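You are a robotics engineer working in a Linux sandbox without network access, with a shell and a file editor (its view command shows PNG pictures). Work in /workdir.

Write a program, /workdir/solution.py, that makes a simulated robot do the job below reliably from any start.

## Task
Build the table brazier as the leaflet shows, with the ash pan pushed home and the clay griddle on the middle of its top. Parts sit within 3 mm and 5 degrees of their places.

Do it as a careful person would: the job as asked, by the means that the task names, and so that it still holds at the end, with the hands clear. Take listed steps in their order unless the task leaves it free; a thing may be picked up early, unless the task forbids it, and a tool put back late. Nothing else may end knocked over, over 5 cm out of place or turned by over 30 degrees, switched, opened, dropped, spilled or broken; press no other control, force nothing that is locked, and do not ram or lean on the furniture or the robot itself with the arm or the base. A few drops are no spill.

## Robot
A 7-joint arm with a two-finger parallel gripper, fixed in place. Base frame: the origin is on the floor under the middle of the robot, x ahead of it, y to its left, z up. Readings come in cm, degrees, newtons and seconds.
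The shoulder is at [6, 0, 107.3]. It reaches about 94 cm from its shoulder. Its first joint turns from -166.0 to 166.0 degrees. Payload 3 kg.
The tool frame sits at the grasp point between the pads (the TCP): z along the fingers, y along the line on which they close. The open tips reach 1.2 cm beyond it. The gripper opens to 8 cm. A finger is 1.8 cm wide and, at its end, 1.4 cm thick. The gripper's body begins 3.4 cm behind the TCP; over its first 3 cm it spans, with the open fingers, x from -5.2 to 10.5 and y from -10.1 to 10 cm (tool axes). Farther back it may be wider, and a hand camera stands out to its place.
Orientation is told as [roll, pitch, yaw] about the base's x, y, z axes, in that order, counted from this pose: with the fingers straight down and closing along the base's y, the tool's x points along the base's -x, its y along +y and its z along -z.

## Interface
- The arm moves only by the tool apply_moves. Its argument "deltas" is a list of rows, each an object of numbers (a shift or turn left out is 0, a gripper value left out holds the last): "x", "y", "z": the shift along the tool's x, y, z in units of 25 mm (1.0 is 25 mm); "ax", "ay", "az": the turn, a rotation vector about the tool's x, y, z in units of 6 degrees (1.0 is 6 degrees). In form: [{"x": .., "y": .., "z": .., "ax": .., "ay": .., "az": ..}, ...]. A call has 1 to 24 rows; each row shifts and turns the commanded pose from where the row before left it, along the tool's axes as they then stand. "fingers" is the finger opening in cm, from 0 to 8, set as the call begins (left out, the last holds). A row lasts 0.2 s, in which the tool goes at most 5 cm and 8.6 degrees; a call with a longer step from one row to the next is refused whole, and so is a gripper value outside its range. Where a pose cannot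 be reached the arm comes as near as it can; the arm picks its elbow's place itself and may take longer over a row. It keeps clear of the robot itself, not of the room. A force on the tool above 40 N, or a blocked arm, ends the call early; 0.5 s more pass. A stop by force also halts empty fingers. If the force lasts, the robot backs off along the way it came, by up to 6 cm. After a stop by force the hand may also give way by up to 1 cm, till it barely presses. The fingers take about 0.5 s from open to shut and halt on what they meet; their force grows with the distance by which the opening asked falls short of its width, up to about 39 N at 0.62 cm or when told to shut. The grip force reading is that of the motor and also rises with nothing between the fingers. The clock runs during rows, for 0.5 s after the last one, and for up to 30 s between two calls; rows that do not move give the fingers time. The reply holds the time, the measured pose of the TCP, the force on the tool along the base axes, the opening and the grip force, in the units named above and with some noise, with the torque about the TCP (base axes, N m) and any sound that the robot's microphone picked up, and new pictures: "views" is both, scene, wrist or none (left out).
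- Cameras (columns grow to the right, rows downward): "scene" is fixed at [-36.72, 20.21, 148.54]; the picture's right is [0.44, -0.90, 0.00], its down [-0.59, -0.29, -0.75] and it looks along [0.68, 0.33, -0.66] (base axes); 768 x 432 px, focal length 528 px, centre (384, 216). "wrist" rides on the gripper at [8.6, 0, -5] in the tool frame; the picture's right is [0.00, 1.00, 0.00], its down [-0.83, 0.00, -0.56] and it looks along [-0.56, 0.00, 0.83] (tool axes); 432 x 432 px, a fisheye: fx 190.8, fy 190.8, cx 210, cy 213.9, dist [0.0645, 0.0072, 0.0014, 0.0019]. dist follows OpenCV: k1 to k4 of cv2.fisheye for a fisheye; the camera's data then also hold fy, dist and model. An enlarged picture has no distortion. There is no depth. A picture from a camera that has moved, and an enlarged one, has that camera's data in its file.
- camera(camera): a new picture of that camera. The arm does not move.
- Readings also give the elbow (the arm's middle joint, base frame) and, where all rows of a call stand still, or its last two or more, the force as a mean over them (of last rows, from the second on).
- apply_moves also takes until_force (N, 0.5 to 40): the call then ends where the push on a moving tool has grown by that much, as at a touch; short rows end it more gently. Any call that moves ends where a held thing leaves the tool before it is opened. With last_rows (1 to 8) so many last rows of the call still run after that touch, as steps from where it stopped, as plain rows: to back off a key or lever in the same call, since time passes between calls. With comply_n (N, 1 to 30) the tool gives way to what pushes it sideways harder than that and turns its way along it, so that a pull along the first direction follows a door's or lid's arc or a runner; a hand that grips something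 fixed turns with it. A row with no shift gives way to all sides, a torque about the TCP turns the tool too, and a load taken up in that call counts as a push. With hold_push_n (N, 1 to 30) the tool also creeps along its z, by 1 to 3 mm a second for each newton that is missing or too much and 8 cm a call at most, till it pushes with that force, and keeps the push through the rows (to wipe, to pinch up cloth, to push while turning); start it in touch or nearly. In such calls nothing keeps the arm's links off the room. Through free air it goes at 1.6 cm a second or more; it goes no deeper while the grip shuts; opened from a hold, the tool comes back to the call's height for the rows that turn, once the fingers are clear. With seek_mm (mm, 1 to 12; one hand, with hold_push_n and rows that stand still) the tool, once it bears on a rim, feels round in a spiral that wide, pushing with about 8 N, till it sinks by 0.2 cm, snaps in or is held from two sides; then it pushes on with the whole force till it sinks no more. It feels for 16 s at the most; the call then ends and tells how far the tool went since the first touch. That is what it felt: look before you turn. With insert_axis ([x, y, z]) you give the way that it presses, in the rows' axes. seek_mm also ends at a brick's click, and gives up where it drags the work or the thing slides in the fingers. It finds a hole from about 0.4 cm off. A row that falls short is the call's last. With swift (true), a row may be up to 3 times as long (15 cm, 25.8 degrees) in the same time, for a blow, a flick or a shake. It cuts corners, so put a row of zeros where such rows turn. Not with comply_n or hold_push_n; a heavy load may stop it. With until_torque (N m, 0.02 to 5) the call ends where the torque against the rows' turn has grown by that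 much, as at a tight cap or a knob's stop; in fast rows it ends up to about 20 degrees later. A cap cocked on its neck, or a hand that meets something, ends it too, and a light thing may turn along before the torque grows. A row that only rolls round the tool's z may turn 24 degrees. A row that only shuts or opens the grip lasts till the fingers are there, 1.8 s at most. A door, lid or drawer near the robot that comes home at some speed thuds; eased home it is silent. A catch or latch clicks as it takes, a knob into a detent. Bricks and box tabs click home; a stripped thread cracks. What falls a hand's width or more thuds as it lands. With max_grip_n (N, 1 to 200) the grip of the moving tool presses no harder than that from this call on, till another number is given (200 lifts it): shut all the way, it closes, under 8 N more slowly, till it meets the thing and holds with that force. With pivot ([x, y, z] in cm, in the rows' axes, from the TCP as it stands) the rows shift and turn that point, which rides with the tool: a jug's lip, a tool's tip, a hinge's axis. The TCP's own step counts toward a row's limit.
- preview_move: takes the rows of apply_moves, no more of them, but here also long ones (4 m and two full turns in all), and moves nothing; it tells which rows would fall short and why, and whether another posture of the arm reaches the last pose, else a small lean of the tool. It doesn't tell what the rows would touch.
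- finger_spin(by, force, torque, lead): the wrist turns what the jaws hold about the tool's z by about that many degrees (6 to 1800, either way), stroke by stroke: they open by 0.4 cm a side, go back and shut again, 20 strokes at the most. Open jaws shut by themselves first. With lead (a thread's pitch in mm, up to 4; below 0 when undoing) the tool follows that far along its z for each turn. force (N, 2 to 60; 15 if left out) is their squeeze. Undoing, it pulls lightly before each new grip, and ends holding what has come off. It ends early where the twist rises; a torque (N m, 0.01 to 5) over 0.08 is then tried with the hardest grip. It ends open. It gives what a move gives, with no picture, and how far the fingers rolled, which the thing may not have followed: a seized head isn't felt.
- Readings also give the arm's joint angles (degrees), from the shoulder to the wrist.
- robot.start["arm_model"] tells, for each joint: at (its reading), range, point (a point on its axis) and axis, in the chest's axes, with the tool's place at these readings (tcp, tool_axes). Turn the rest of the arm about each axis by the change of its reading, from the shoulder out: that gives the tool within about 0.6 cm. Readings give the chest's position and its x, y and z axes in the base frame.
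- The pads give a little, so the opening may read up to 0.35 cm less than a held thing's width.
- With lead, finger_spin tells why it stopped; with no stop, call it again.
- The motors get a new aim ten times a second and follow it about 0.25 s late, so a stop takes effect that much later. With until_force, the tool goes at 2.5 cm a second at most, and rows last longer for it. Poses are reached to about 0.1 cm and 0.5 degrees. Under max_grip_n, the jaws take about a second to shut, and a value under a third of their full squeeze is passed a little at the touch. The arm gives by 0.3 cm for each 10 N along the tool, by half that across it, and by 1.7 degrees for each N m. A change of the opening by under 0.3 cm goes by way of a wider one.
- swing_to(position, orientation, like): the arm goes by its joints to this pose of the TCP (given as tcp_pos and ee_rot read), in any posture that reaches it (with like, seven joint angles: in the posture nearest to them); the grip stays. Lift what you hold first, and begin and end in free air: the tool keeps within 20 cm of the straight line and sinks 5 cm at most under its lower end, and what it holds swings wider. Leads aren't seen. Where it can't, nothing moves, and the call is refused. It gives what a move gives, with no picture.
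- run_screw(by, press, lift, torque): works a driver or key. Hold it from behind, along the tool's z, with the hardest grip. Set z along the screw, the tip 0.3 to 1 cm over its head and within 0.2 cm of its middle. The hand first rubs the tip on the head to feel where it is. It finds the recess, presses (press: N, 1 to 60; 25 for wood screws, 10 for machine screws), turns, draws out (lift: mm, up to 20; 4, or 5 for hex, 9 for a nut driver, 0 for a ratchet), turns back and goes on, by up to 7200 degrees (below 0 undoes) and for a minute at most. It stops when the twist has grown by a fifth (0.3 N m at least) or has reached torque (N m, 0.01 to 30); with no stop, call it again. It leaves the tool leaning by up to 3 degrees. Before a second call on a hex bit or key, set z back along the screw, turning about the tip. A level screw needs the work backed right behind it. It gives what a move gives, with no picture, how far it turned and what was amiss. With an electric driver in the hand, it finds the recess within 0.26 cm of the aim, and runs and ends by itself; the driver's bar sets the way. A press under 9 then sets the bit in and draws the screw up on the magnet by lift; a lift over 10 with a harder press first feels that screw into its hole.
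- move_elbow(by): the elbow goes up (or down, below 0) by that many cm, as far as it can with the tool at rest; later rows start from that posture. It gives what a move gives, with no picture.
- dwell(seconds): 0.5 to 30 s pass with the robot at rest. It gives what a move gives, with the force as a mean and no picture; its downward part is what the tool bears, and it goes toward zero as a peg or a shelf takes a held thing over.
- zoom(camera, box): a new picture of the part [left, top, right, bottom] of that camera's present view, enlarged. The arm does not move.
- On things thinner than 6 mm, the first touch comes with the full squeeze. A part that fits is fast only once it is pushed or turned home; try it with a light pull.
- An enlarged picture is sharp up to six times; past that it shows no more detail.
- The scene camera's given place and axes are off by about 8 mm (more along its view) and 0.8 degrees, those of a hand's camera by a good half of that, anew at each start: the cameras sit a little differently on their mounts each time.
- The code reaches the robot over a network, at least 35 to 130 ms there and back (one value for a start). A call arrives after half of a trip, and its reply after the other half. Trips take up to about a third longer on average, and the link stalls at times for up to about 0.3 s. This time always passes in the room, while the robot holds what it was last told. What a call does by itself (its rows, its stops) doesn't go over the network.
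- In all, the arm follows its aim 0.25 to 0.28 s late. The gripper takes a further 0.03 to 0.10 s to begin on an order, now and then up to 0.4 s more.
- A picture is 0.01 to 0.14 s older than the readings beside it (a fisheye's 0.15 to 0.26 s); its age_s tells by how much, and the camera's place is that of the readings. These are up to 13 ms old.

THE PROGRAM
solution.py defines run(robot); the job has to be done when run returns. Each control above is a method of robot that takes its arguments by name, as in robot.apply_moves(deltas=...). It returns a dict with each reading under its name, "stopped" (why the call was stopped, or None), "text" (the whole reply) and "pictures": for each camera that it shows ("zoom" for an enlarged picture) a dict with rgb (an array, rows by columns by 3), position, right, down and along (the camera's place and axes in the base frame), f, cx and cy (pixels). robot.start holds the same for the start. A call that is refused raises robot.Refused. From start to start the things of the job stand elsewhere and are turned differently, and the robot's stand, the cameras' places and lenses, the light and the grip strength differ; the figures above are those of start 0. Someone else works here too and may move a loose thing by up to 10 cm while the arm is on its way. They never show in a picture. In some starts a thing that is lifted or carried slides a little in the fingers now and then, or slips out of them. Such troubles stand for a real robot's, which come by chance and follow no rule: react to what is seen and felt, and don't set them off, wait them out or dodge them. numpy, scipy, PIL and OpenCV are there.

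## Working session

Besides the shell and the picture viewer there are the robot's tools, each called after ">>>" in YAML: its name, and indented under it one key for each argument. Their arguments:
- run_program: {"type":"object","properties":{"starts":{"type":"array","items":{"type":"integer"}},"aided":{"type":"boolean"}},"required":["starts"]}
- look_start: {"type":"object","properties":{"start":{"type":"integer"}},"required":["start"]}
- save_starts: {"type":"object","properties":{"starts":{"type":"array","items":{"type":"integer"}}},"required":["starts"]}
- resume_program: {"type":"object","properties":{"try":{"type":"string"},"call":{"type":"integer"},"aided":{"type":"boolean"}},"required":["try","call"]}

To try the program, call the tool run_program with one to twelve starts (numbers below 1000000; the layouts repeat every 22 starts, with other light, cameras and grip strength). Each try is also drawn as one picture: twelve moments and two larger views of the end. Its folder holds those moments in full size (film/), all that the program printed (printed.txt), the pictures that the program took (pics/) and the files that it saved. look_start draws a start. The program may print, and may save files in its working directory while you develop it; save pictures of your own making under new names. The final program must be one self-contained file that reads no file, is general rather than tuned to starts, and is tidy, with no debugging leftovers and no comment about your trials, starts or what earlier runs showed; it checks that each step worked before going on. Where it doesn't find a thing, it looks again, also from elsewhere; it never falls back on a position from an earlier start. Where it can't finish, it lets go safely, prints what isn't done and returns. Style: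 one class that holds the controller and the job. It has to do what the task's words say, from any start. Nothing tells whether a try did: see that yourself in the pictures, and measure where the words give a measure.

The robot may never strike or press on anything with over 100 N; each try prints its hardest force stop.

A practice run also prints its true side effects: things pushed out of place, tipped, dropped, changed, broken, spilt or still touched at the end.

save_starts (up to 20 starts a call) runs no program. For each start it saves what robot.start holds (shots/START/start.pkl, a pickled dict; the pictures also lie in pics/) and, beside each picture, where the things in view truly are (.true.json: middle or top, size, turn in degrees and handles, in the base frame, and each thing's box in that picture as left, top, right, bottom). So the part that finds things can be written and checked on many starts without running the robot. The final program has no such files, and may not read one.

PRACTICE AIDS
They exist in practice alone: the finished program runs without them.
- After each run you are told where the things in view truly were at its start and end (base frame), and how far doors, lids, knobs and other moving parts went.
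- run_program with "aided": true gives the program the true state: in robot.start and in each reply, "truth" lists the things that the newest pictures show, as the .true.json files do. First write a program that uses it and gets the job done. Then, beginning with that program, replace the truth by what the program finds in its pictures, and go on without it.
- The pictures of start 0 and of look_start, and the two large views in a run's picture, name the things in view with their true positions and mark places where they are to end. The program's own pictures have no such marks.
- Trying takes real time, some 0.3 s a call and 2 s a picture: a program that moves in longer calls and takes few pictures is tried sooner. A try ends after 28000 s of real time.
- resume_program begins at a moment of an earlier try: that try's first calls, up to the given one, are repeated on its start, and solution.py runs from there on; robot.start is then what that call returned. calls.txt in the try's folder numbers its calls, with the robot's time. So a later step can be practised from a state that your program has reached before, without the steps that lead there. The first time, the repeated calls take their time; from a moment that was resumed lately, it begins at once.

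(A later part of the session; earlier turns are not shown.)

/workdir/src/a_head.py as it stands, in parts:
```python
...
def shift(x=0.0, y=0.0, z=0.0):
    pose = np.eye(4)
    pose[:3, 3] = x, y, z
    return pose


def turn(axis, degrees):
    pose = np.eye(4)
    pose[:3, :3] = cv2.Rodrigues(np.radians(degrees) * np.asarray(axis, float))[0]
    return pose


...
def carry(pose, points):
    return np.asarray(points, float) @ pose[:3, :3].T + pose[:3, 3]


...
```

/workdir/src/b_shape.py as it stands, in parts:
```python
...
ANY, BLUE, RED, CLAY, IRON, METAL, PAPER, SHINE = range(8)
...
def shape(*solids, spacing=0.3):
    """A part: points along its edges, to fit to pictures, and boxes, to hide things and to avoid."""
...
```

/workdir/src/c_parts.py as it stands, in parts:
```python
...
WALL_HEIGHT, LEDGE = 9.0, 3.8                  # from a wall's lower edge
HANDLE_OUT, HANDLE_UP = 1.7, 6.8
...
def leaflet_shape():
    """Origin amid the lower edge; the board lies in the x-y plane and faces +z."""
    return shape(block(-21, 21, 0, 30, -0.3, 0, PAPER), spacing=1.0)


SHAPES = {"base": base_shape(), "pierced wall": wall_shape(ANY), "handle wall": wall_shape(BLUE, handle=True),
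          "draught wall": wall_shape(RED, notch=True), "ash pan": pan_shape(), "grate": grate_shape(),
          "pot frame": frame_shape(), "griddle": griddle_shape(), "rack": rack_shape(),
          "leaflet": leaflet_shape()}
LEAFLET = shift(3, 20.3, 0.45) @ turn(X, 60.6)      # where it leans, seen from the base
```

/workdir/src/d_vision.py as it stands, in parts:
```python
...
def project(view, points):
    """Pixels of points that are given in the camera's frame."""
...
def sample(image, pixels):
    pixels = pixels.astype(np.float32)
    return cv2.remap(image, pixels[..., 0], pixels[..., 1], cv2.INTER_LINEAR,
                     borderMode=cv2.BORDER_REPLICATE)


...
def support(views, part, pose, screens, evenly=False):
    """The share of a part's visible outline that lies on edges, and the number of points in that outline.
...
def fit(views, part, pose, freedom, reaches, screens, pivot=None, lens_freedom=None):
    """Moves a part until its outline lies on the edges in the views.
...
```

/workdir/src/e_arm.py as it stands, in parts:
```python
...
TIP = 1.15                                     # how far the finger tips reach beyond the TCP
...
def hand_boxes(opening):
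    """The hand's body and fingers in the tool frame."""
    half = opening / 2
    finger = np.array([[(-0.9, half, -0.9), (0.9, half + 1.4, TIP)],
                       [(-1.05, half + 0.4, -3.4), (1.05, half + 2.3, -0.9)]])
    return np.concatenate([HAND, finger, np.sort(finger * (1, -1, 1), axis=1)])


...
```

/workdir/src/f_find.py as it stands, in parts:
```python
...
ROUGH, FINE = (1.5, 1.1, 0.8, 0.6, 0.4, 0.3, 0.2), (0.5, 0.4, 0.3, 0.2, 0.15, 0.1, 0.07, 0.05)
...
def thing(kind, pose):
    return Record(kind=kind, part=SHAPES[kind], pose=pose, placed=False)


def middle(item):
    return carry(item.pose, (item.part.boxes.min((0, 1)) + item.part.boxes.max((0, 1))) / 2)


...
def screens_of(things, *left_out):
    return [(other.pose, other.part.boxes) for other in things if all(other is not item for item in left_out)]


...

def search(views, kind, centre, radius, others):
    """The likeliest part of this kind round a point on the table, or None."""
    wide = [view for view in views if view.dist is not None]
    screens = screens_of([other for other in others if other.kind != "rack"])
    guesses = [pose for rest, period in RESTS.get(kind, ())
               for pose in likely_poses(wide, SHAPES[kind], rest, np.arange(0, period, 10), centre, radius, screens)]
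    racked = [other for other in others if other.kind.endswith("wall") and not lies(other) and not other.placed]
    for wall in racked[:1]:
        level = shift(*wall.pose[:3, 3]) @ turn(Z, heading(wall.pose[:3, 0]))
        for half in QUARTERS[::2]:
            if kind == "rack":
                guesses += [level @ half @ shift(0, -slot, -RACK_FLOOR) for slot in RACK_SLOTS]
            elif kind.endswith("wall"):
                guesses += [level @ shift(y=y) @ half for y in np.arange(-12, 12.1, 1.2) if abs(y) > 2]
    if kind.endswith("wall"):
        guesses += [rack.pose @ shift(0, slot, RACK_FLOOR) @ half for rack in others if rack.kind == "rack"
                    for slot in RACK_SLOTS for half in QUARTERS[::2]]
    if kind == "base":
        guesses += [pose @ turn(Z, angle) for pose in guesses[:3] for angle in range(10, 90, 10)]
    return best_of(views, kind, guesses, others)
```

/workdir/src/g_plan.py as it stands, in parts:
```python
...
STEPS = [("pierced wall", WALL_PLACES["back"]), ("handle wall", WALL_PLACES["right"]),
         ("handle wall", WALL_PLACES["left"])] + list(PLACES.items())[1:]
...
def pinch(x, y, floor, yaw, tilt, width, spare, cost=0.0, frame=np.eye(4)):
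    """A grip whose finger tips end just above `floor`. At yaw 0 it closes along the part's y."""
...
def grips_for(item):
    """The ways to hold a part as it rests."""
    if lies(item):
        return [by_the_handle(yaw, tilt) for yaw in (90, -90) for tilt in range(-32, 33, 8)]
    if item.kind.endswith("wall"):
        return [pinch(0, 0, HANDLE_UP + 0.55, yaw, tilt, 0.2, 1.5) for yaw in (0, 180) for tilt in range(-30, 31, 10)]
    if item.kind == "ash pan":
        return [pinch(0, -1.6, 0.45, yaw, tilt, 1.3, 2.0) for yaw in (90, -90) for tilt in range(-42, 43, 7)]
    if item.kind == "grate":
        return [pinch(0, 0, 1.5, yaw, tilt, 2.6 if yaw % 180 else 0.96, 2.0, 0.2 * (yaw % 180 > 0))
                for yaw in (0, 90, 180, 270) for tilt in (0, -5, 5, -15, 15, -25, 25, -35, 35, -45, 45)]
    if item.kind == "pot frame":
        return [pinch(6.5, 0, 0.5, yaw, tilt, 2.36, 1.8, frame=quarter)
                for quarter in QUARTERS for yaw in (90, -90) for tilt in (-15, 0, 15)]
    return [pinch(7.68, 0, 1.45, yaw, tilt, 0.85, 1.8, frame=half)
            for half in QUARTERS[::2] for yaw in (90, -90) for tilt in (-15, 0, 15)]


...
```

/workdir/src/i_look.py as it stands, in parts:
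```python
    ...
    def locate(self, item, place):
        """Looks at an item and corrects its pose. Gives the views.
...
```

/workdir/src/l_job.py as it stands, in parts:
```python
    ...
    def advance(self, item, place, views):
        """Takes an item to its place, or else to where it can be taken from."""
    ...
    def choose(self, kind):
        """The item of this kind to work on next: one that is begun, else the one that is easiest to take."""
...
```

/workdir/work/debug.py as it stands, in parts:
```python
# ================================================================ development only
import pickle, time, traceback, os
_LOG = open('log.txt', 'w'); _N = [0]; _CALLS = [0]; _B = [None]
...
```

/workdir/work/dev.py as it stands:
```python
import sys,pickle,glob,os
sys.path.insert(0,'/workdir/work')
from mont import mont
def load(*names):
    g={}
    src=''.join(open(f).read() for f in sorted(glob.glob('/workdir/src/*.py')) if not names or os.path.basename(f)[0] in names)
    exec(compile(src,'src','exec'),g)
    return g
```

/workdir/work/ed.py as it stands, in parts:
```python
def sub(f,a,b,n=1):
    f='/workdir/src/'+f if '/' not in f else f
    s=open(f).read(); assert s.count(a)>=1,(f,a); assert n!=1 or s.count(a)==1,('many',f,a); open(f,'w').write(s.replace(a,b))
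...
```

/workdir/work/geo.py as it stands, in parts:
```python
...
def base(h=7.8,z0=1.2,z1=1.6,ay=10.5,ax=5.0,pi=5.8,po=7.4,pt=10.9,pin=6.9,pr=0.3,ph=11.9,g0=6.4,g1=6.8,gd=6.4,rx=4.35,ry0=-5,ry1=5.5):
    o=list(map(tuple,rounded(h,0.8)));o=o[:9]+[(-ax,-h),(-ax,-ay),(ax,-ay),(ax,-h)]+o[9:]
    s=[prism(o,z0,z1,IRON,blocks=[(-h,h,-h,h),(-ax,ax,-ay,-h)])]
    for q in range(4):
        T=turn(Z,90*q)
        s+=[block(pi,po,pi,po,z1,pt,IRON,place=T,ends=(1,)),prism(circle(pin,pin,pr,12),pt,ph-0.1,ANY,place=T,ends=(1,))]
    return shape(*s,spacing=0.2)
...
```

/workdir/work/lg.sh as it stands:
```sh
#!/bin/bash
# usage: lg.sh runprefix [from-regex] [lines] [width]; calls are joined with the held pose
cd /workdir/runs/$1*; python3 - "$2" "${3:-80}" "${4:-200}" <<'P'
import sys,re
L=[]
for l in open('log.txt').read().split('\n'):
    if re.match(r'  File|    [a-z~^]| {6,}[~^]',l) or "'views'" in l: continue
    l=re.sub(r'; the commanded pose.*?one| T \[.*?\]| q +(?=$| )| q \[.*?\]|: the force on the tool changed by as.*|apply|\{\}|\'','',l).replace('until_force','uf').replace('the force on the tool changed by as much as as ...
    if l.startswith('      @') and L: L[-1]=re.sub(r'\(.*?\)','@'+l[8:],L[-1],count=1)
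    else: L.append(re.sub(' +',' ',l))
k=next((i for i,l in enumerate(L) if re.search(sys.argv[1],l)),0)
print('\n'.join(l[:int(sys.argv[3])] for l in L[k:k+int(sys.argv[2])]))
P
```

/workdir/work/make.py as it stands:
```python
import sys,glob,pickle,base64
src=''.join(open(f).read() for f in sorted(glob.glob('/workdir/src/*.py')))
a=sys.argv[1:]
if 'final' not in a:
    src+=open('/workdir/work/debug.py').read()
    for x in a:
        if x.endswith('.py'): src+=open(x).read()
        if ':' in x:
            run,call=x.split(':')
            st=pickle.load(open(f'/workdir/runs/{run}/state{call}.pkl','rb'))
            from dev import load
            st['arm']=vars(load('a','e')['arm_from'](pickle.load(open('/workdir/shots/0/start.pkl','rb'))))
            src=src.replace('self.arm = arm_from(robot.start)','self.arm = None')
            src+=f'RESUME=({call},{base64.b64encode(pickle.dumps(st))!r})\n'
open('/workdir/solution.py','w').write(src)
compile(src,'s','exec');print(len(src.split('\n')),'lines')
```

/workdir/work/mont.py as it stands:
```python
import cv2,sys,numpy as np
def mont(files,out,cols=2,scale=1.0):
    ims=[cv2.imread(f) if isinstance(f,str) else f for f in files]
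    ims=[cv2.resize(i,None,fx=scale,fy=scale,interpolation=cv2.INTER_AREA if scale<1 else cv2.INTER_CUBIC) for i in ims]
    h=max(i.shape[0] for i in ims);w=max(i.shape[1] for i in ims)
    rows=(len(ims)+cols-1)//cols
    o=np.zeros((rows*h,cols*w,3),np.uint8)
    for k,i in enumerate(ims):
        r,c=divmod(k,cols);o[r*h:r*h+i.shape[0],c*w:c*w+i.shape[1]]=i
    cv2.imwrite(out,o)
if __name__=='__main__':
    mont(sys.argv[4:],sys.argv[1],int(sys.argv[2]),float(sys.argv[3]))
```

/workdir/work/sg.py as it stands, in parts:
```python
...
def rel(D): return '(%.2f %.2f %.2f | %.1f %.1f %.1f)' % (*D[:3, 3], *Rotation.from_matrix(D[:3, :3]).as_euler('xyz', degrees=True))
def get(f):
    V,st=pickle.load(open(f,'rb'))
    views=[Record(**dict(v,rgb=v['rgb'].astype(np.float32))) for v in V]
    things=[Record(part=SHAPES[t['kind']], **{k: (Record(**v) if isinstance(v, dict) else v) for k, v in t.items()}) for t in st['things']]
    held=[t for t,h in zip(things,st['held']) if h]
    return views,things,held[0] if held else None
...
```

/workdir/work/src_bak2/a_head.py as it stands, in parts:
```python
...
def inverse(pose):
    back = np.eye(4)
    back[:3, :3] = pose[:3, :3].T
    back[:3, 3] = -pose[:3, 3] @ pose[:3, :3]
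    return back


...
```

View /workdir/work/m1.png

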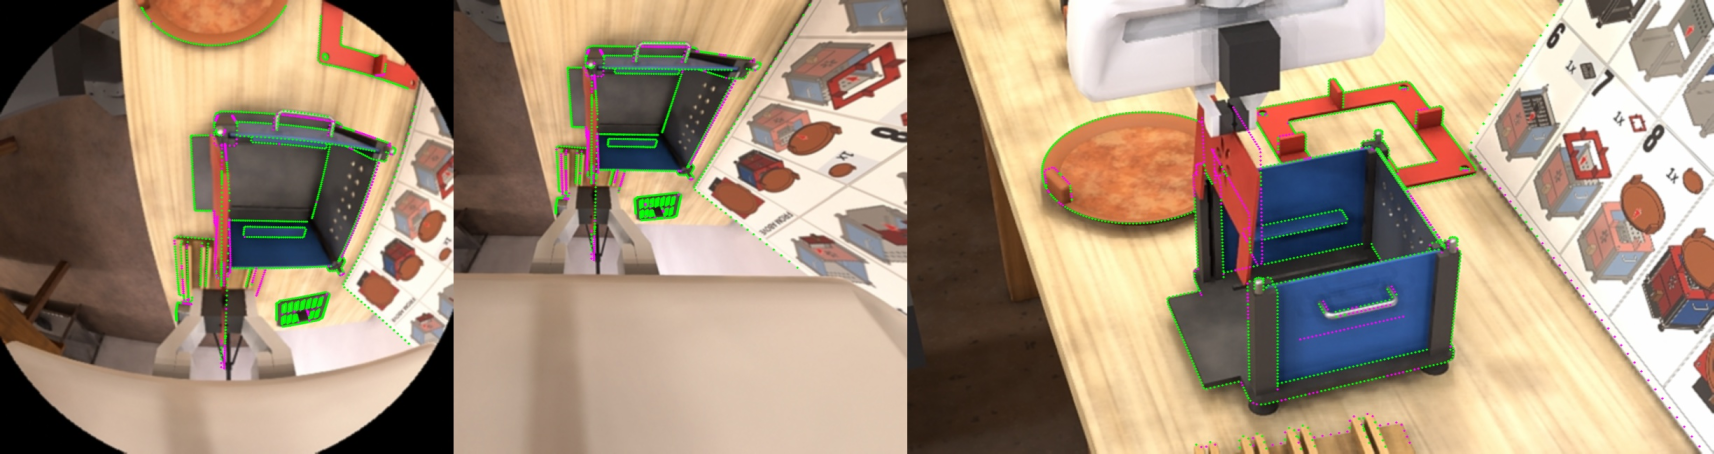

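```bash
cd /workdir/work; ./lg.sh 029_start2 'INSTALL draught' 26 220; echo; ./lg.sh 029_start1 'INSTALL draught' 16 220; echo; grep -h "#9[0-5] " ../runs/029_start3/log.txt | cut -c1-250;  grep -h "#2\(09\|10\) \|#32[78] " ../runs/029_start5/log.txt | cut -c1-300
```

```text
INSTALL draught wall call 116 cpu 57
 #117 t239.1 10 (20.19 -15.04 18.38 | -0.3 9.9 -47.5) F [0.3, -0.4, -0.5] w 6.76 0.0 
REMEASURE draught wall True (18.54 -12.86 0.81 | 2.0 0.0 -4.4) change (-0.01 0.20 -0.01 | 1.6 0.0 0.0) err [-0. 0.1 0. ] tilt 2/2 d018_re_draught_wall
TAKE draught wall (-0.00 0.00 8.50 | 0.0 -0.0 0.0)
 #120 t243.2 7 {fingers: 1.7} (18.45 -13.24 15.30 | 1.9 -0.3 -4.3) F [0.8, -0.3, 0.3] w 1.67 0.1 
REMEASURE draught wall True (18.53 -12.83 0.80 | 2.4 0.0 -4.3) change (-0.01 0.03 -0.00 | 0.3 -0.0 0.1) err [-0. 0.1 0. ] tilt 2/2 d019_re_draught_wall
 #123 t246.3 3 {uf: 6} (18.58 -13.27 11.79 | 2.5 0.1 -4.4) F [0.0, 0.2, 0.0] w 1.67 0.1
 #124 t248.2 7 {uf: 5} (18.48 -13.14 9.18 | 2.5 0.2 -4.4) F [-0.6, 0.5, -0.7] w 1.67 0.1 
 #125 t249.6 4 {fingers: 0.0} (18.48 -13.18 9.19 | 2.2 0.2 -4.4) F [-0.31, -0.97, 0.35] w 0.22 36.1
 #126 t251.6 7 {uf: 15} @(18.53 -12.75 3.85 | 2.5 0.0 -4.4) F [0.5, 0.0, -1.4] w 0.19 36.3 
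 #127 t255.2 15 (-0.05 -6.72 20.39 | -0.5 0.1 0.3) F [-0.6, -1.7, -1.0] w 0.18 36.0 
 BASE (0.01 -0.05 -0.01 | -0.0 0.0 -0.2) 0.68/1600
SIGHT draught wall base (0.01 -0.05 -0.01 | -0.0 0.0 -0.2) item (0.07 -6.68 12.08 | -0.4 -2.3 0.6) from grip (0.24 -0.04 -0.15 | -0.0 -2.4 -0.1) [0.65/145, 0.68/145, 0.17/125] err [0.2 0.5 1.6] tilt 2/6 d020_sight_draugh
 #131 t258.4 3 {uf: 6} @(-0.00 -6.50 11.28 | 0.3 -0.2 -0.0) F [-1.1, -1.6, -1.1] w 0.19 36.0
 #132 t259.2 1 {uf: 6} @(-0.03 -6.64 11.28 | 0.3 -0.2 -0.0) F [-0.4, 0.2, -1.7] w 0.19 35.7
 #133 t261.9 14 {uf: 3} (0.16 -6.71 19.10 | 0.4 2.2 -0.2) F [0.7, -0.4, -0.4] w 0.01 27.5 STOP 11: the held thing left the tool 
RAISE in glide the draught wall slipped out of the fingers
 #134 t264.1 6 {uf: 10, fingers: 1.51} (0.09 -6.71 23.15 | 0.4 2.2 -0.2) F [0.1, 0.4, 0.6] w 1.47 0.1
 #135 t265.9 5 (-0.94 -6.28 28.34 | -0.1 -5.2 -26.8) F [-0.2, 0.2, 0.2] w 1.47 0.2
REMEASURE draught wall False (-0.04 -6.60 10.76 | 0.5 -0.2 -0.2) change (0.00 0.00 -0.00 | 0.0 0.0 -0.0) err [ 2.5 5.8 13.7] tilt 0/84 d021_re_draught_wall
 #138 t270.4 9 (-3.61 -9.08 27.56 | -0.1 -20.1 33.5) F [-0.3, 0.3, 1.2] w 1.47 0.1 
REMEASURE draught wall False (-0.04 -6.60 10.76 | 0.5 -0.2 -0.2) change (0.00 0.00 -0.00 | 0.0 0.0 -0.0) err [ 2.5 5.8 13.7] tilt 0/84 d022_re_draught_wall
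 #141 t275.8 9 (0.24 -10.93 27.63 | 0.1 -19.9 93.3) F [0.3, 0.3, 0.9] w 1.47 0.1 
REMEASURE draught wall False (-0.04 -6.60 10.76 | 0.5 -0.2 -0.2) change (0.00 0.00 -0.00 | 0.0 0.0 -0.0) err [ 2.5 5.8 13.7] tilt 0/84 d023_re_draught_wall
 #144 t280.9 9 (3.71 -8.67 27.66 | -0.3 -20.1 153.5) F [0.5, -0.4, 0.1] w 1.47 0.1 
REMEASURE draught wall False (-0.04 -6.60 10.76 | 0.5 -0.2 -0.2) change (0.00 0.00 -0.00 | 0.0 0.0 -0.0) err [ 2.5 5.8 13.7] tilt 0/84 d024_re_draught_wall

INSTALL draught wall call 147 cpu 58
 #148 t277.3 24 (16.48 -12.44 17.85 | 4.6 11.3 -26.7) F [-0.2, -0.1, 0.2] w 6.78 0.0 
 #149 t278.7 4 (18.98 -14.77 17.97 | -0.1 10.5 -54.0) F [-0.1, 0.9, 0.4] w 6.78 0.1
REMEASURE draught wall True (17.82 -12.48 0.79 | 0.1 0.0 -2.3) change (0.06 0.27 0.00 | -0.0 0.0 0.1) err [ 0.1 -0. -0. ] tilt 0/0 d021_re_draught_wall
TAKE draught wall (-0.00 0.00 8.50 | 0.0 -0.0 0.0)
 #152 t283.2 8 {fingers: 1.7} (17.80 -12.53 15.28 | -0.2 -0.4 -2.3) F [-0.8, 0.0, 0.5] w 1.71 0.0 
REMEASURE draught wall True (17.81 -12.48 0.79 | 0.2 0.0 -2.3) change (-0.01 0.00 -0.00 | 0.0 -0.0 0.1) err [ 0.1 -0. -0. ] tilt 0/0 d022_re_draught_wall
 #155 t286.4 3 {uf: 6} (17.64 -12.45 11.77 | 0.5 -0.0 -2.4) F [0.6, -0.4, -1.0] w 1.71 0.1
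 #156 t288.4 7 {uf: 5} (17.79 -12.48 9.23 | 0.5 -0.0 -2.4) F [-0.2, 0.5, 0.5] w 1.71 0.0 
 #157 t290.0 4 {fingers: 0.0} (17.79 -12.51 9.26 | 0.3 -0.0 -2.3) F [0.17, -1.09, 0.43] w 0.23 27.1
 #158 t292.1 7 {uf: 15} @(17.81 -12.44 3.77 | 0.5 0.0 -2.4) F [-0.4, 0.4, -1.3] w 0.23 26.6 
 #159 t294.1 14 (11.81 -14.32 20.59 | 0.5 -0.4 -1.8) F [-1.2, 0.5, 0.2] w 0.0 18.7 STOP 7: the held thing left the tool 
RAISE in travel the draught wall slipped out of the fingers
 #160 t296.3 5 {uf: 10, fingers: 1.5} (11.98 -14.49 24.63 | 0.5 -0.2 -2.0) F [0.0, 0.1, 0.6] w 1.51 0.1
 #161 t298.7 8 (11.08 -13.44 29.47 | 0.4 -5.0 -51.7) F [0.5, 0.1, 0.2] w 1.51 0.0 
REMEASURE draught wall False (11.89 -14.29 12.12 | 0.4 -0.4 -1.8) change (0.00 0.00 0.00 | -0.0 0.0 -0.0) err [-4.8 -3.3 14.3] tilt 1/90 d023_re_draught_wall

   #90 t196.3 apply7 {'until_force': 5} (19.24 4.80 2.93 | 0.1 2.0 77.2) F [0.4, -0.4, 0.2] T [0.02, -0.01, -0.02] w 6.8 0.0 q [33, 50, 26, 95, -31, 44, -2]  
   #91 t197.9 apply4 {'fingers': 0.0} (19.25 4.79 2.93 | 0.2 2.0 76.7) F [0.23, 0.05, -0.25] T [-0.02, -0.05, 0.01] w 5.2 30.5 q   
   #92 t201.1 apply13 {'until_force': 15} (19.23 4.69 8.81 | 0.2 2.0 76.7) F [0.1, -0.8, -2.7] T [-0.02, -0.02, 0.02] w 5.21 30.4 q [31, 44, 29, 98, -28, 48, -4]  
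   #93 t201.8 apply1 {'views': 'wrist'} (19.22 4.68 8.83 | 0.2 2.0 76.7) F [-0.32, -0.02, -2.29] T [-0.01, -0.01, 0.0] w 5.21 30.3 q   
   #94 t203.6 apply24 {} (19.23 4.67 15.51 | 0.2 1.6 76.8) F [0.4, -0.4, 2.6] T [0.06, 0.03, 0.02] w 0.0 23.3 q [29, 37, 32, 98, -24, 53, -6] stopped in row 5: the held thing left the tool; the commanded pose is now the measured one 
   #95 t205.8 apply6 {'until_force': 10, 'fingers': 1.5} (19.16 4.64 19.28 | 0.2 1.6 76.9) F [-0.3, -0.6, 0.6] T [0.01, -0.02, 0.01] w 1.49 0.0 q   
   #209 t416.8 apply1 {'views': 'wrist'} (36.19 11.70 5.60 | -0.0 4.9 -171.4) F [-0.08, -0.34, -3.68] T [0.0, -0.02, -0.01] w 0.98 38.9 q   
   #210 t419.2 apply24 {} (35.12 12.05 17.82 | -0.3 5.1 -171.8) F [-0.5, 2.4, 1.0] T [-0.18, -0.02, 0.0] w 0.02 30.6 q [-3, 61, 23, 50, -25, 69, -127] stopped in row 8: the held thing left the tool; the commanded pose is now the measured one 
   #327 t648.8 apply1 {'views': 'wrist'} (-27.74 -9.20 5.75 | 0.1 -0.5 -69.8) F [-0.1, -0.01, -2.35] T [0.09, 0.19, -0.03] w 0.99 39.1 q   
   #328 t651.6 apply24 {} (-27.55 -9.29 18.55 | 0.2 0.0 -69.9) F [0.1, 0.5, -0.6] T [-0.05, 0.05, -0.03] w 0.0 30.6 q [-34, 40, 94, 144, -52, 54, -145] stopped in row 7: the held thing left the tool; the commanded pose is now the measured one 
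```

```bash
cd /workdir/work; cat > fg.py <<'E'
from sg import *
import cv2
views,things,item=get(glob.glob('/workdir/runs/029_start2/d018*.pkl')[0])
v=views[0]; tool=v.hand[0]; w=2*v.hand[1][-4,0,1]; print(w)
s=70
ys,zs=np.meshgrid(np.arange(-7,7,1/s),np.arange(2,-4.5,-1/s))
P=np.stack([np.full_like(ys,0.95),ys,zs],-1)
im=sample(v.rgb,project(v,carry(inverse(v.camera)@tool,P)))[...,::-1].clip(0,255).astype(np.uint8).copy()
for y in np.arange(0,3.1,.5):
  for sg in(1,-1): 
    u=int((sg*(w/2+y)+7)*s); cv2.line(im,(u,0),(u,im.shape[0]),(0,255,0) if y%1==0 else (0,150,0),1)
for z in range(-4,2): 
    r=int((2-z)*s); cv2.line(im,(0,r),(im.shape[1],r),(255,0,0),1); cv2.putText(im,str(z),(480,r),0,.5,(255,0,0))
cv2.imwrite('m1.png',im)
E
python3 fg.py
```

```text
6.76
```

View /workdir/work/m1.png

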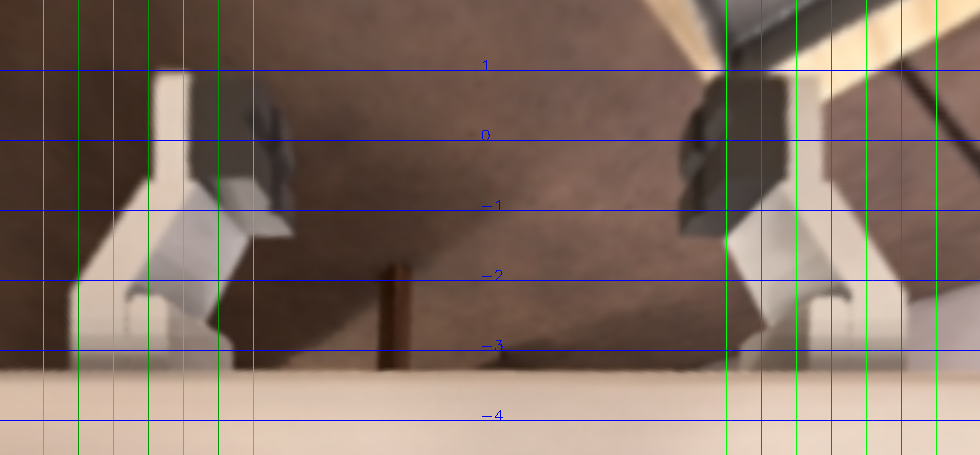

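```bash
cd /workdir/work; cp -r ../src src_bak3; cat ed.py; cat > p1.py <<'E'
from ed import *
sub('e','''    finger = np.array([[(-0.9, half, -0.9), (0.9, half + 1.4, TIP)],
                       [(-1.05, half + 0.4, -3.4), (1.05, half + 2.3, -0.9)]])
''','''    finger = np.array([[(-0.9, 0, -0.6), (0.9, 1.4, TIP)], [(-1, 0.4, -1.4), (1, 1.9, -0.6)],
                       [(-1.05, 0.4, -3.4), (1.05, 2.5, -1.4)]]) + opening / 2 * Y
''')
sub('e','''    half = opening / 2
    finger''','''    finger''')
sub('g','''        return [pinch(0, 0, HANDLE_UP + 0.55, yaw, tilt, 0.2, 1.5) for yaw in (0, 180) for tilt in range(-30, 31, 10)]
''','''        depths = (1.85,) if item.kind == "handle wall" else (3.5, 2.5, 1.7)
        return [pinch(0, 0, WALL_HEIGHT - depth, yaw, tilt, 0.2, 1.1, (3.5 - depth) / 2)
                for depth in depths for yaw in (0, 180) for tilt in range(-30, 31, 10)]
''')
E
python3 p1.py; python3 make.py 029_start1:147; cat x1.py
```

```text
def sub(f,a,b,n=1):
    f='/workdir/src/'+f if '/' not in f else f
    s=open(f).read(); assert s.count(a)>=1,(f,a); assert n!=1 or s.count(a)==1,('many',f,a); open(f,'w').write(s.replace(a,b))
def cut(f,a,b,new):
    f='/workdir/src/'+f; s=open(f).read(); i=s.index(a); j=s.index(b,i+1) if b else len(s); open(f,'w').write(s[:i]+new+s[j:])
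1631 lines
def EXPERIMENT(b):
    item = [t for t in b.loose('handle wall')][0]
    views = b.locate(item)
    grips = b.fittings(item, [WALL_PLACES['left']], 0.7)
    grip = b.best_grip(item, grips, 0.7)
    b.take(item, grip, views)
    goal = shift(z=ENTRIES[item.kind] + 1.2) @ b.base.pose @ grip.place
    def s(label):
        b.sight(over_base=False); _log('>>>', label, 't', b.reply['t'], _rel(item.in_hand @ item.grip.carried, np.eye(4)), _rel(item.pose))
    for tilt in (20, 10, 0):
        b.travel(goal @ turn(X, tilt) @ inverse(item.in_hand)) if tilt == 20 else b.glide(goal @ turn(X, tilt) @ inverse(item.in_hand), 0.4)
        s('arrive %d' % tilt)
        b.robot.dwell(seconds=5); s('dwell')
        b.robot.dwell(seconds=5); s('dwell')
        for d in (0.15, -0.15, 0.15, -0.15): b.step(d * X, 0.4, until_force=6)
        s('steps')Traceback (most recent call last):
  File "/workdir/work/p1.py", line 2, in <module>
    sub('e','''    finger = np.array([[(-0.9, half, -0.9), (0.9, half + 1.4, TIP)],
    ~~~^^^^^^^^^^^^^^^^^^^^^^^^^^^^^^^^^^^^^^^^^^^^^^^^^^^^^^^^^^^^^^^^^^^^^^^^^^^^
                           [(-1.05, half + 0.4, -3.4), (1.05, half + 2.3, -0.9)]])
                           ^^^^^^^^^^^^^^^^^^^^^^^^^^^^^^^^^^^^^^^^^^^^^^^^^^^^^^^
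    ''','''    finger = np.array([[(-0.9, 0, -0.6), (0.9, 1.4, TIP)], [(-1, 0.4, -1.4), (1, 1.9, -0.6)],
    ^^^^^^^^^^^^^^^^^^^^^^^^^^^^^^^^^^^^^^^^^^^^^^^^^^^^^^^^^^^^^^^^^^^^^^^^^^^^^^^^^^^^^^^^^^^^^^^^^^^^
                           [(-1.05, 0.4, -3.4), (1.05, 2.5, -1.4)]]) + opening / 2 * Y
                           ^^^^^^^^^^^^^^^^^^^^^^^^^^^^^^^^^^^^^^^^^^^^^^^^^^^^^^^^^^^
    ''')
    ^^^^
  File "/workdir/work/ed.py", line 3, in sub
    s=open(f).read(); assert s.count(a)>=1,(f,a); assert n!=1 or s.count(a)==1,('many',f,a); open(f,'w').write(s.replace(a,b))
      ~~~~^^^
FileNotFoundError: [Errno 2] No such file or directory: '/workdir/src/e'
```

```bash
cd /workdir/work; cat > ed.py <<'E'
import glob
def path(f): return f if '/' in f else glob.glob('/workdir/src/'+f+'*')[0]
def sub(f,a,b,n=1):
    f=path(f); s=open(f).read(); assert s.count(a)>=1,(f,a); assert n!=1 or s.count(a)==1,('many',f,a); open(f,'w').write(s.replace(a,b))
def cut(f,a,b,new):
    f=path(f); s=open(f).read(); i=s.index(a); j=s.index(b,i+1) if b else len(s); open(f,'w').write(s[:i]+new+s[j:])
E
python3 p1.py
cat > x4.py <<'E'
def EXPERIMENT(b):
    kind, place = STEPS[len(b.done)]
    item = b.choose(kind); views = b.locate(item, place)
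    try: b.advance(item, place, views)
    except RuntimeError as e: print(e)
E
sed -i 's/^import pickle, time, traceback, os/import pickle, time, traceback, os, warnings; warnings.simplefilter("ignore", UserWarning)/' debug.py
python3 make.py 029_start1:147 x4.py
```

```text
1637 lines
```

>>> resume_program:
  try: "029_start1"
  call: 147
  aided: true

```text
start 1: the program ran to its end; ended at 299 s after 14 calls; force stops 0; side effects: none; picture: runs/030_start1/film.png
truly, at the start (base frame, cm): pierced wall middle [51.4, 36.1, 79.3], turned -3.0 degrees; handle wall middle [48.0, 56.4, 75.5], turned -115.0 degrees; handle wall middle [51.7, 43.9, 79.3], turned -3.0 degrees; draught wall middle [51.2, 32.7, 79.3], turned -3.0 degrees; ash pan middle [69.6, 36.3, 75.7], turned -6.0 degrees; fire grate middle [67.2, 59.0, 75.5], turned 82.0 degrees; pot frame middle [5.7, 60.2, 75.0], turned -90.0 degrees; clay griddle middle [13.0, 39.0, 75.5], turned 20.0 degrees
truly, at the end (base frame, cm): pierced wall middle [33.4, 52.2, 80.3], turned 0.0 degrees; handle wall middle [26.8, 45.6, 80.3], turned 90.0 degrees; handle wall middle [40.2, 45.5, 80.3], turned -90.0 degrees; draught wall middle [19.2, -8.8, 4.6], turned -91.0 degrees; ash pan middle [69.6, 36.3, 75.7], turned -6.0 degrees; fire grate middle [67.2, 59.0, 75.5], turned 82.0 degrees; pot frame middle [5.7, 60.2, 75.0], turned -90.0 degrees; clay griddle middle [13.0, 39.0, 75.5], turned 20.0 degrees; wall rack middle [51.5, 38.9, 75.1], turned -3.0 degrees; brazier base middle [33.5, 44.1, 79.9], turned 0.0 degrees
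the draught wall slipped out of the fingers
calls 161 t 299.1 real 21 cpu 3
```

```bash
cd /workdir/work; ./lg.sh 030 'TAKE' 26 220
```

```text
TAKE draught wall (0.00 -0.00 6.65 | 0.0 -0.0 180.0)
 #153 t286.8 24 {fingers: 1.3} (18.05 -12.93 14.28 | -0.3 -2.0 134.0) F [-0.1, 0.2, -0.4] w 1.32 0.0 
 #154 t288.6 6 {fingers: 1.3} (17.80 -12.40 13.48 | -0.6 0.0 177.7) F [-0.2, -0.1, -0.8] w 1.32 0.0
REMEASURE draught wall True (17.80 -12.49 0.79 | -0.1 0.0 -2.3) change (0.00 -0.01 0.00 | -0.2 0.0 0.0) err [ 0.1 -0. -0. ] tilt 0/0 d002_re_draught_wall
 #157 t291.8 3 {uf: 6} (17.70 -12.49 9.93 | 0.1 0.2 177.6) F [-0.6, -0.3, -0.2] w 1.32 0.0
 #158 t293.8 7 {uf: 5} (17.66 -12.41 7.40 | 0.1 0.2 177.6) F [-0.2, -0.3, -0.1] w 1.32 0.0 
 #159 t295.2 4 {fingers: 0.0} (17.66 -12.41 7.41 | 0.2 0.2 177.6) F [-0.01, -0.51, 0.11] w 0.25 27.1
 #160 t297.0 6 {uf: 15} @(17.85 -12.44 3.69 | -0.2 0.0 -2.5) F [-0.5, -0.3, -1.5] w 0.25 26.6
 #161 t299.1 14 (11.20 -14.24 19.03 | 0.1 0.4 178.2) F [-2.5, 2.6, 1.2] w 0.0 19.6 STOP 7: the held thing left the tool heard: thud, thud
RAISE in travel the draught wall slipped out of the fingers
```

```bash
cd /workdir/runs/030_start1; ls film pics; cat calls.txt | tail -3 | cut -c1-600; python3 /workdir/work/mont.py /workdir/work/m1.png 3 0.6 $(ls film/* | tail -6)
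```

```text
film:
00_0s.png
01_21s.png
02_64s.png
03_82s.png
04_102s.png
05_120s.png
06_143s.png
07_160s.png
08_193s.png
09_231s.png
10_261s.png
11_299s.png

pics:
174_zoom.json
174_zoom.png
175_scene.json
175_scene.png
178_wrist.json
178_wrist.png
179_zoom.json
179_zoom.png
183_wrist.json
183_wrist.png
184_zoom.json
184_zoom.png
159 295.2 s apply_moves
160 297.0 s apply_moves
161 299.1 s apply_moves
```

View /workdir/work/m1.png

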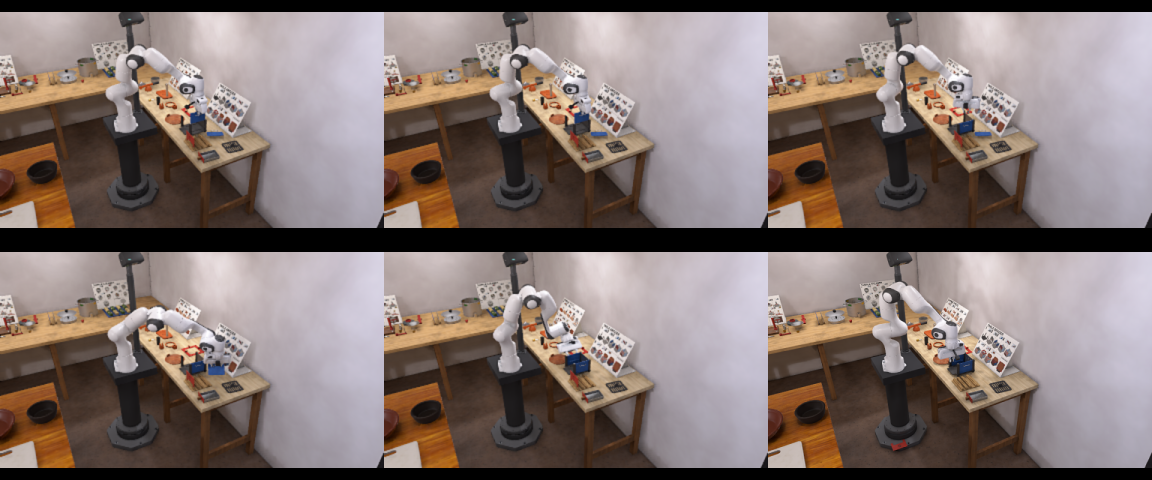

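```bash
cd /workdir/work; cat > p2.py <<'E'
from ed import *
sub('c','''SHAPES = {''','''def table_shape():
    """Origin on the front edge, which alone is drawn; y points inwards."""
    front = Record(edges=np.array([[(-45, 0, 0), (45, 0, 0), -Y, Z]], float), tint=ANY, boxes=[((-99, 0, -75), (99, 199, 0))])
    return shape(front, spacing=1.0)


SHAPES = {''')
sub('c','''"leaflet": leaflet_shape()}''','''"leaflet": leaflet_shape(), "table": table_shape()}''')
sub('f','''def search(views''','''def table_edge(views, base, screens):
    """The table, found by its front edge, which runs along before the base."""
    part = SHAPES["table"]
    poses = [fit(views, part, base.pose @ turn(Z, yaw) @ shift(y=y), (0, 2, 0, 0, 0, 5), ROUGH + FINE[4:], screens)[0]
             for y in np.arange(-21, -12, 1.5) for yaw in range(-12, 13, 4)]
    return thing("table", max(poses, key=lambda pose: np.prod(support(views, part, pose, screens))))


def search(views''')
E
python3 p2.py; cat > tb.py <<'E'
from sg import *
for f in sorted(glob.glob('/workdir/runs/029_*/d001_spot.pkl')):
    views,things,_=get(f); t=time.time()
    views=[v for v in views if v.dist is not None]
    tb=table_edge(views,things[0],screens_of(things))
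    print(f[14:25],len(views),rel(inverse(things[0].pose)@tb.pose),rel(tb.pose),[ '%.2f/%d'%support([v],tb.part,tb.pose,screens_of(things)) for v in views],'%.1fs'%(time.time()-t))
    print('    ',[(t.kind[:5],round(carry(inverse(tb.pose),middle(t))[1],1)) for t in things])
E
python3 tb.py
```

```text
029_start0/ 8 (0.00 -18.90 -0.00 | -0.0 0.0 0.0) (23.45 36.61 74.01 | 0.0 -0.0 0.0) ['0.00/0', '1.00/60', '1.00/69', '1.00/46', '0.95/58', '0.98/43', '1.00/22', '1.00/48'] 7.1s
     [('base', np.float64(17.6)), ('leafl', np.float64(46.7)), ('pot f', np.float64(30.9)), ('gridd', np.float64(12.3)), ('draug', np.float64(7.6)), ('handl', np.float64(31.2)), ('handl', np.float64(14.1)), ('pierc', np.float64(10.9)), ('rack', np.float64(13.6)), ('grate', np.float64(35.3)), ('ash p', np.float64(9.9))]
029_start1/ 8 (-1.32 -18.93 -0.00 | 0.0 -0.0 0.1) (32.17 26.51 73.99 | -0.0 0.0 -0.1) ['1.00/83', '1.00/59', '0.99/72', '1.00/52', '1.00/52', '1.00/25', '1.00/24', '1.00/48'] 7.4s
     [('base', np.float64(17.6)), ('leafl', np.float64(46.7)), ('pot f', np.float64(33.6)), ('gridd', np.float64(12.4)), ('draug', np.float64(6.1)), ('handl', np.float64(29.8)), ('handl', np.float64(17.3)), ('pierc', np.float64(9.5)), ('rack', np.float64(12.3)), ('grate', np.float64(32.4)), ('ash p', np.float64(9.8))]
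029_start2/ 8 (-0.00 -18.89 -0.00 | -0.0 0.0 0.0) (28.50 31.70 74.01 | 0.0 0.0 -0.0) ['1.00/81', '1.00/59', '0.98/60', '1.00/54', '0.98/49', '1.00/29', '1.00/25', '1.00/48'] 7.7s
     [('base', np.float64(17.5)), ('leafl', np.float64(46.7)), ('pot f', np.float64(30.8)), ('gridd', np.float64(10.9)), ('draug', np.float64(5.8)), ('handl', np.float64(27.9)), ('handl', np.float64(17.0)), ('pierc', np.float64(9.2)), ('rack', np.float64(11.9)), ('grate', np.float64(32.1)), ('ash p', np.float64(9.1))]
029_start3/ 8 (-0.00 -18.92 -0.00 | 0.0 0.0 -0.0) (23.43 31.59 74.02 | -0.0 -0.0 -0.1) ['1.00/72', '1.00/60', '1.00/70', '1.00/47', '1.00/49', '0.94/47', '1.00/25', '1.00/52'] 7.5s
     [('base', np.float64(17.6)), ('leafl', np.float64(46.7)), ('pot f', np.float64(30.8)), ('gridd', np.float64(12.4)), ('draug', np.float64(7.1)), ('handl', np.float64(25.7)), ('handl', np.float64(13.7)), ('pierc', np.float64(10.4)), ('rack', np.float64(13.2)), ('grate', np.float64(33.1)), ('ash p', np.float64(10.8))]
029_start5/ 8 (1.33 -18.97 -0.00 | -0.0 -0.0 -0.0) (39.95 11.82 74.02 | -0.0 -0.0 -44.9) ['0.99/83', '1.00/59', '1.00/51', '1.00/44', '1.00/48', '0.97/32', '0.92/25', '1.00/51'] 7.3s
     [('base', np.float64(17.6)), ('leafl', np.float64(46.7)), ('pot f', np.float64(30.9)), ('gridd', np.float64(12.5)), ('draug', np.float64(4.8)), ('handl', np.float64(28.2)), ('handl', np.float64(11.3)), ('pierc', np.float64(8.1)), ('rack', np.float64(10.9)), ('grate', np.float64(31.7))]
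029_start7/ 8 (0.00 -18.90 -0.00 | -0.0 -0.0 -0.0) (28.45 26.60 73.99 | -0.0 0.0 0.1) ['1.00/78', '1.00/60', '0.98/55', '1.00/55', '0.95/44', '1.00/31', '1.00/17', '1.00/51'] 7.5s
     [('base', np.float64(17.6)), ('leafl', np.float64(46.7)), ('pot f', np.float64(30.8)), ('gridd', np.float64(12.4)), ('draug', np.float64(4.2)), ('handl', np.float64(30.5)), ('handl', np.float64(15.3)), ('pierc', np.float64(7.4)), ('rack', np.float64(10.2)), ('grate', np.float64(31.4)), ('ash p', np.float64(13.1))]
```

```bash
cd /workdir/work; ./lg.sh 029_start7 '#9[5-9] ' 16 170; echo; ./lg.sh 029_start0 'TAKE handle wall \(.*\| .* -?9' 1 100;  ./lg.sh 029_start0 '#9[3-9] ' 12 170
```

```text
 #97 t208.9 4 {uf: 6} @(-6.60 0.05 11.38 | 12.8 0.1 89.9) F [-0.9, 0.2, -2.1] w 5.1 30.1
 #98 t211.6 10 {uf: 3} @(-6.60 0.04 10.62 | 12.8 0.1 89.9) F [-0.5, 0.6, -2.8] w 5.1 30.0 
 #99 t213.9 9 {uf: 4} (-8.19 0.25 17.95 | -0.4 58.7 178.6) F [-0.1, -0.2, -2.6] w 5.14 29.9 STOP 9
 #100 t216.0 21 {uf: 6} @(-6.70 0.10 8.44 | 3.4 -0.1 90.0) F [-1.2, -1.6, 0.3] w 5.14 30.6 STOP 7
 #101 t217.5 4 {comply_n: 1.5} (-8.19 0.22 15.93 | -0.4 58.7 178.6) F [-0.12, 0.0, -1.96] w 5.14 30.4
 #102 t218.9 16 {uf: 6} @(-6.80 0.10 7.55 | 3.4 -0.0 89.9) F [-0.9, -1.0, -1.4] w 5.14 30.5 STOP 4
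 #103 t220.4 4 {comply_n: 1.5} (-8.30 0.23 15.02 | -0.5 58.8 178.6) F [-1.45, -1.41, -2.25] w 5.14 30.3
 #104 t222.1 14 {uf: 6} @(-6.89 0.12 6.39 | 3.4 -0.0 89.9) F [-2.3, -2.3, -0.4] w 5.14 30.2 STOP 5
 #105 t223.5 4 {comply_n: 1.5} (-8.38 0.25 13.88 | -0.4 58.7 178.6) F [-2.09, -2.68, -0.91] w 5.14 30.2
 #106 t224.8 11 {uf: 6} @(-6.89 0.15 5.97 | 3.4 -0.0 89.8) F [-2.8, -2.3, -0.8] w 5.14 30.4 STOP 3
 #107 t226.2 4 {comply_n: 1.5} (-8.38 0.29 13.46 | -0.4 58.7 178.5) F [-4.48, -2.27, -0.78] w 5.14 30.5
RAISE in sink the handle wall does not come to rest where it should
 #108 t229.5 13 {uf: 15} @(-6.76 0.26 12.35 | 3.4 -0.0 89.9) F [0.9, -0.7, -1.8] w 5.11 29.3 
 #109 t234.4 24 (-10.31 6.90 17.17 | -5.9 -9.1 109.3) F [0.3, -0.2, 0.1] w 0.04 15.0 STOP 21: the held thing left the tool 
RAISE in travel the handle wall slipped out of the fingers
Traceback (most recent call last):

TAKE handle wall (0.00 1.72 6.19 | 180.0 58.0 -90.0)
 #93 t211.7 16 (-6.80 -0.00 19.53 | 0.8 50.1 -179.1) F [0.4, 0.7, -2.0] w 5.14 37.9 
 BASE (0.02 -0.01 0.00 | 0.0 -0.0 0.1) 0.78/916
SIGHT handle wall base (0.02 -0.01 0.00 | 0.0 -0.0 0.1) item (-5.21 0.01 11.90 | 1.5 0.3 89.4) from grip (-0.09 -0.04 0.19 | -0.5 8.3 0.5) [0.91/211, 0.81/211] err [-0.1 
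 #97 t218.6 8 {uf: 6} @(-6.60 0.01 11.38 | 13.0 0.1 90.2) F [0.0, 0.5, -2.1] w 5.14 37.7 
 #98 t221.2 10 {uf: 3} @(-6.61 0.01 10.64 | 13.0 0.1 90.2) F [0.4, -0.1, -2.2] w 5.14 37.7 
 #99 t223.6 9 {uf: 4} (-8.45 -0.01 17.88 | 0.5 51.7 -178.5) F [0.9, -0.3, -2.6] w 5.14 37.7 
 #100 t228.4 21 {uf: 6} @(-6.68 -0.05 2.24 | 0.0 0.0 90.3) F [0.1, 0.0, -2.2] w 5.14 38.0 
 #101 t230.5 10 {uf: 4} @(-6.63 -0.06 1.86 | -0.1 0.4 90.2) F [-0.7, -0.4, 0.2] w 5.14 37.5 STOP 7
 #102 t231.9 3 {fingers: 6.8} (-8.41 -0.07 9.45 | 0.3 51.5 -178.8) F [0.04, -0.05, 0.14] w 6.83 0.0
 #103 t234.8 5 {uf: 10} (-8.98 -0.07 14.94 | 0.3 51.5 -178.7) F [-0.7, 0.0, 0.6] w 6.83 0.1
 #104 t240.5 24 (-8.01 -0.30 18.71 | -3.1 -6.9 0.4) F [-0.1, -0.6, -0.3] w 6.83 0.0 
 #105 t241.5 2 (-7.72 0.20 19.41 | -0.1 -5.1 -10.8) F [-0.3, 0.1, 0.5] w 6.83 0.1
```

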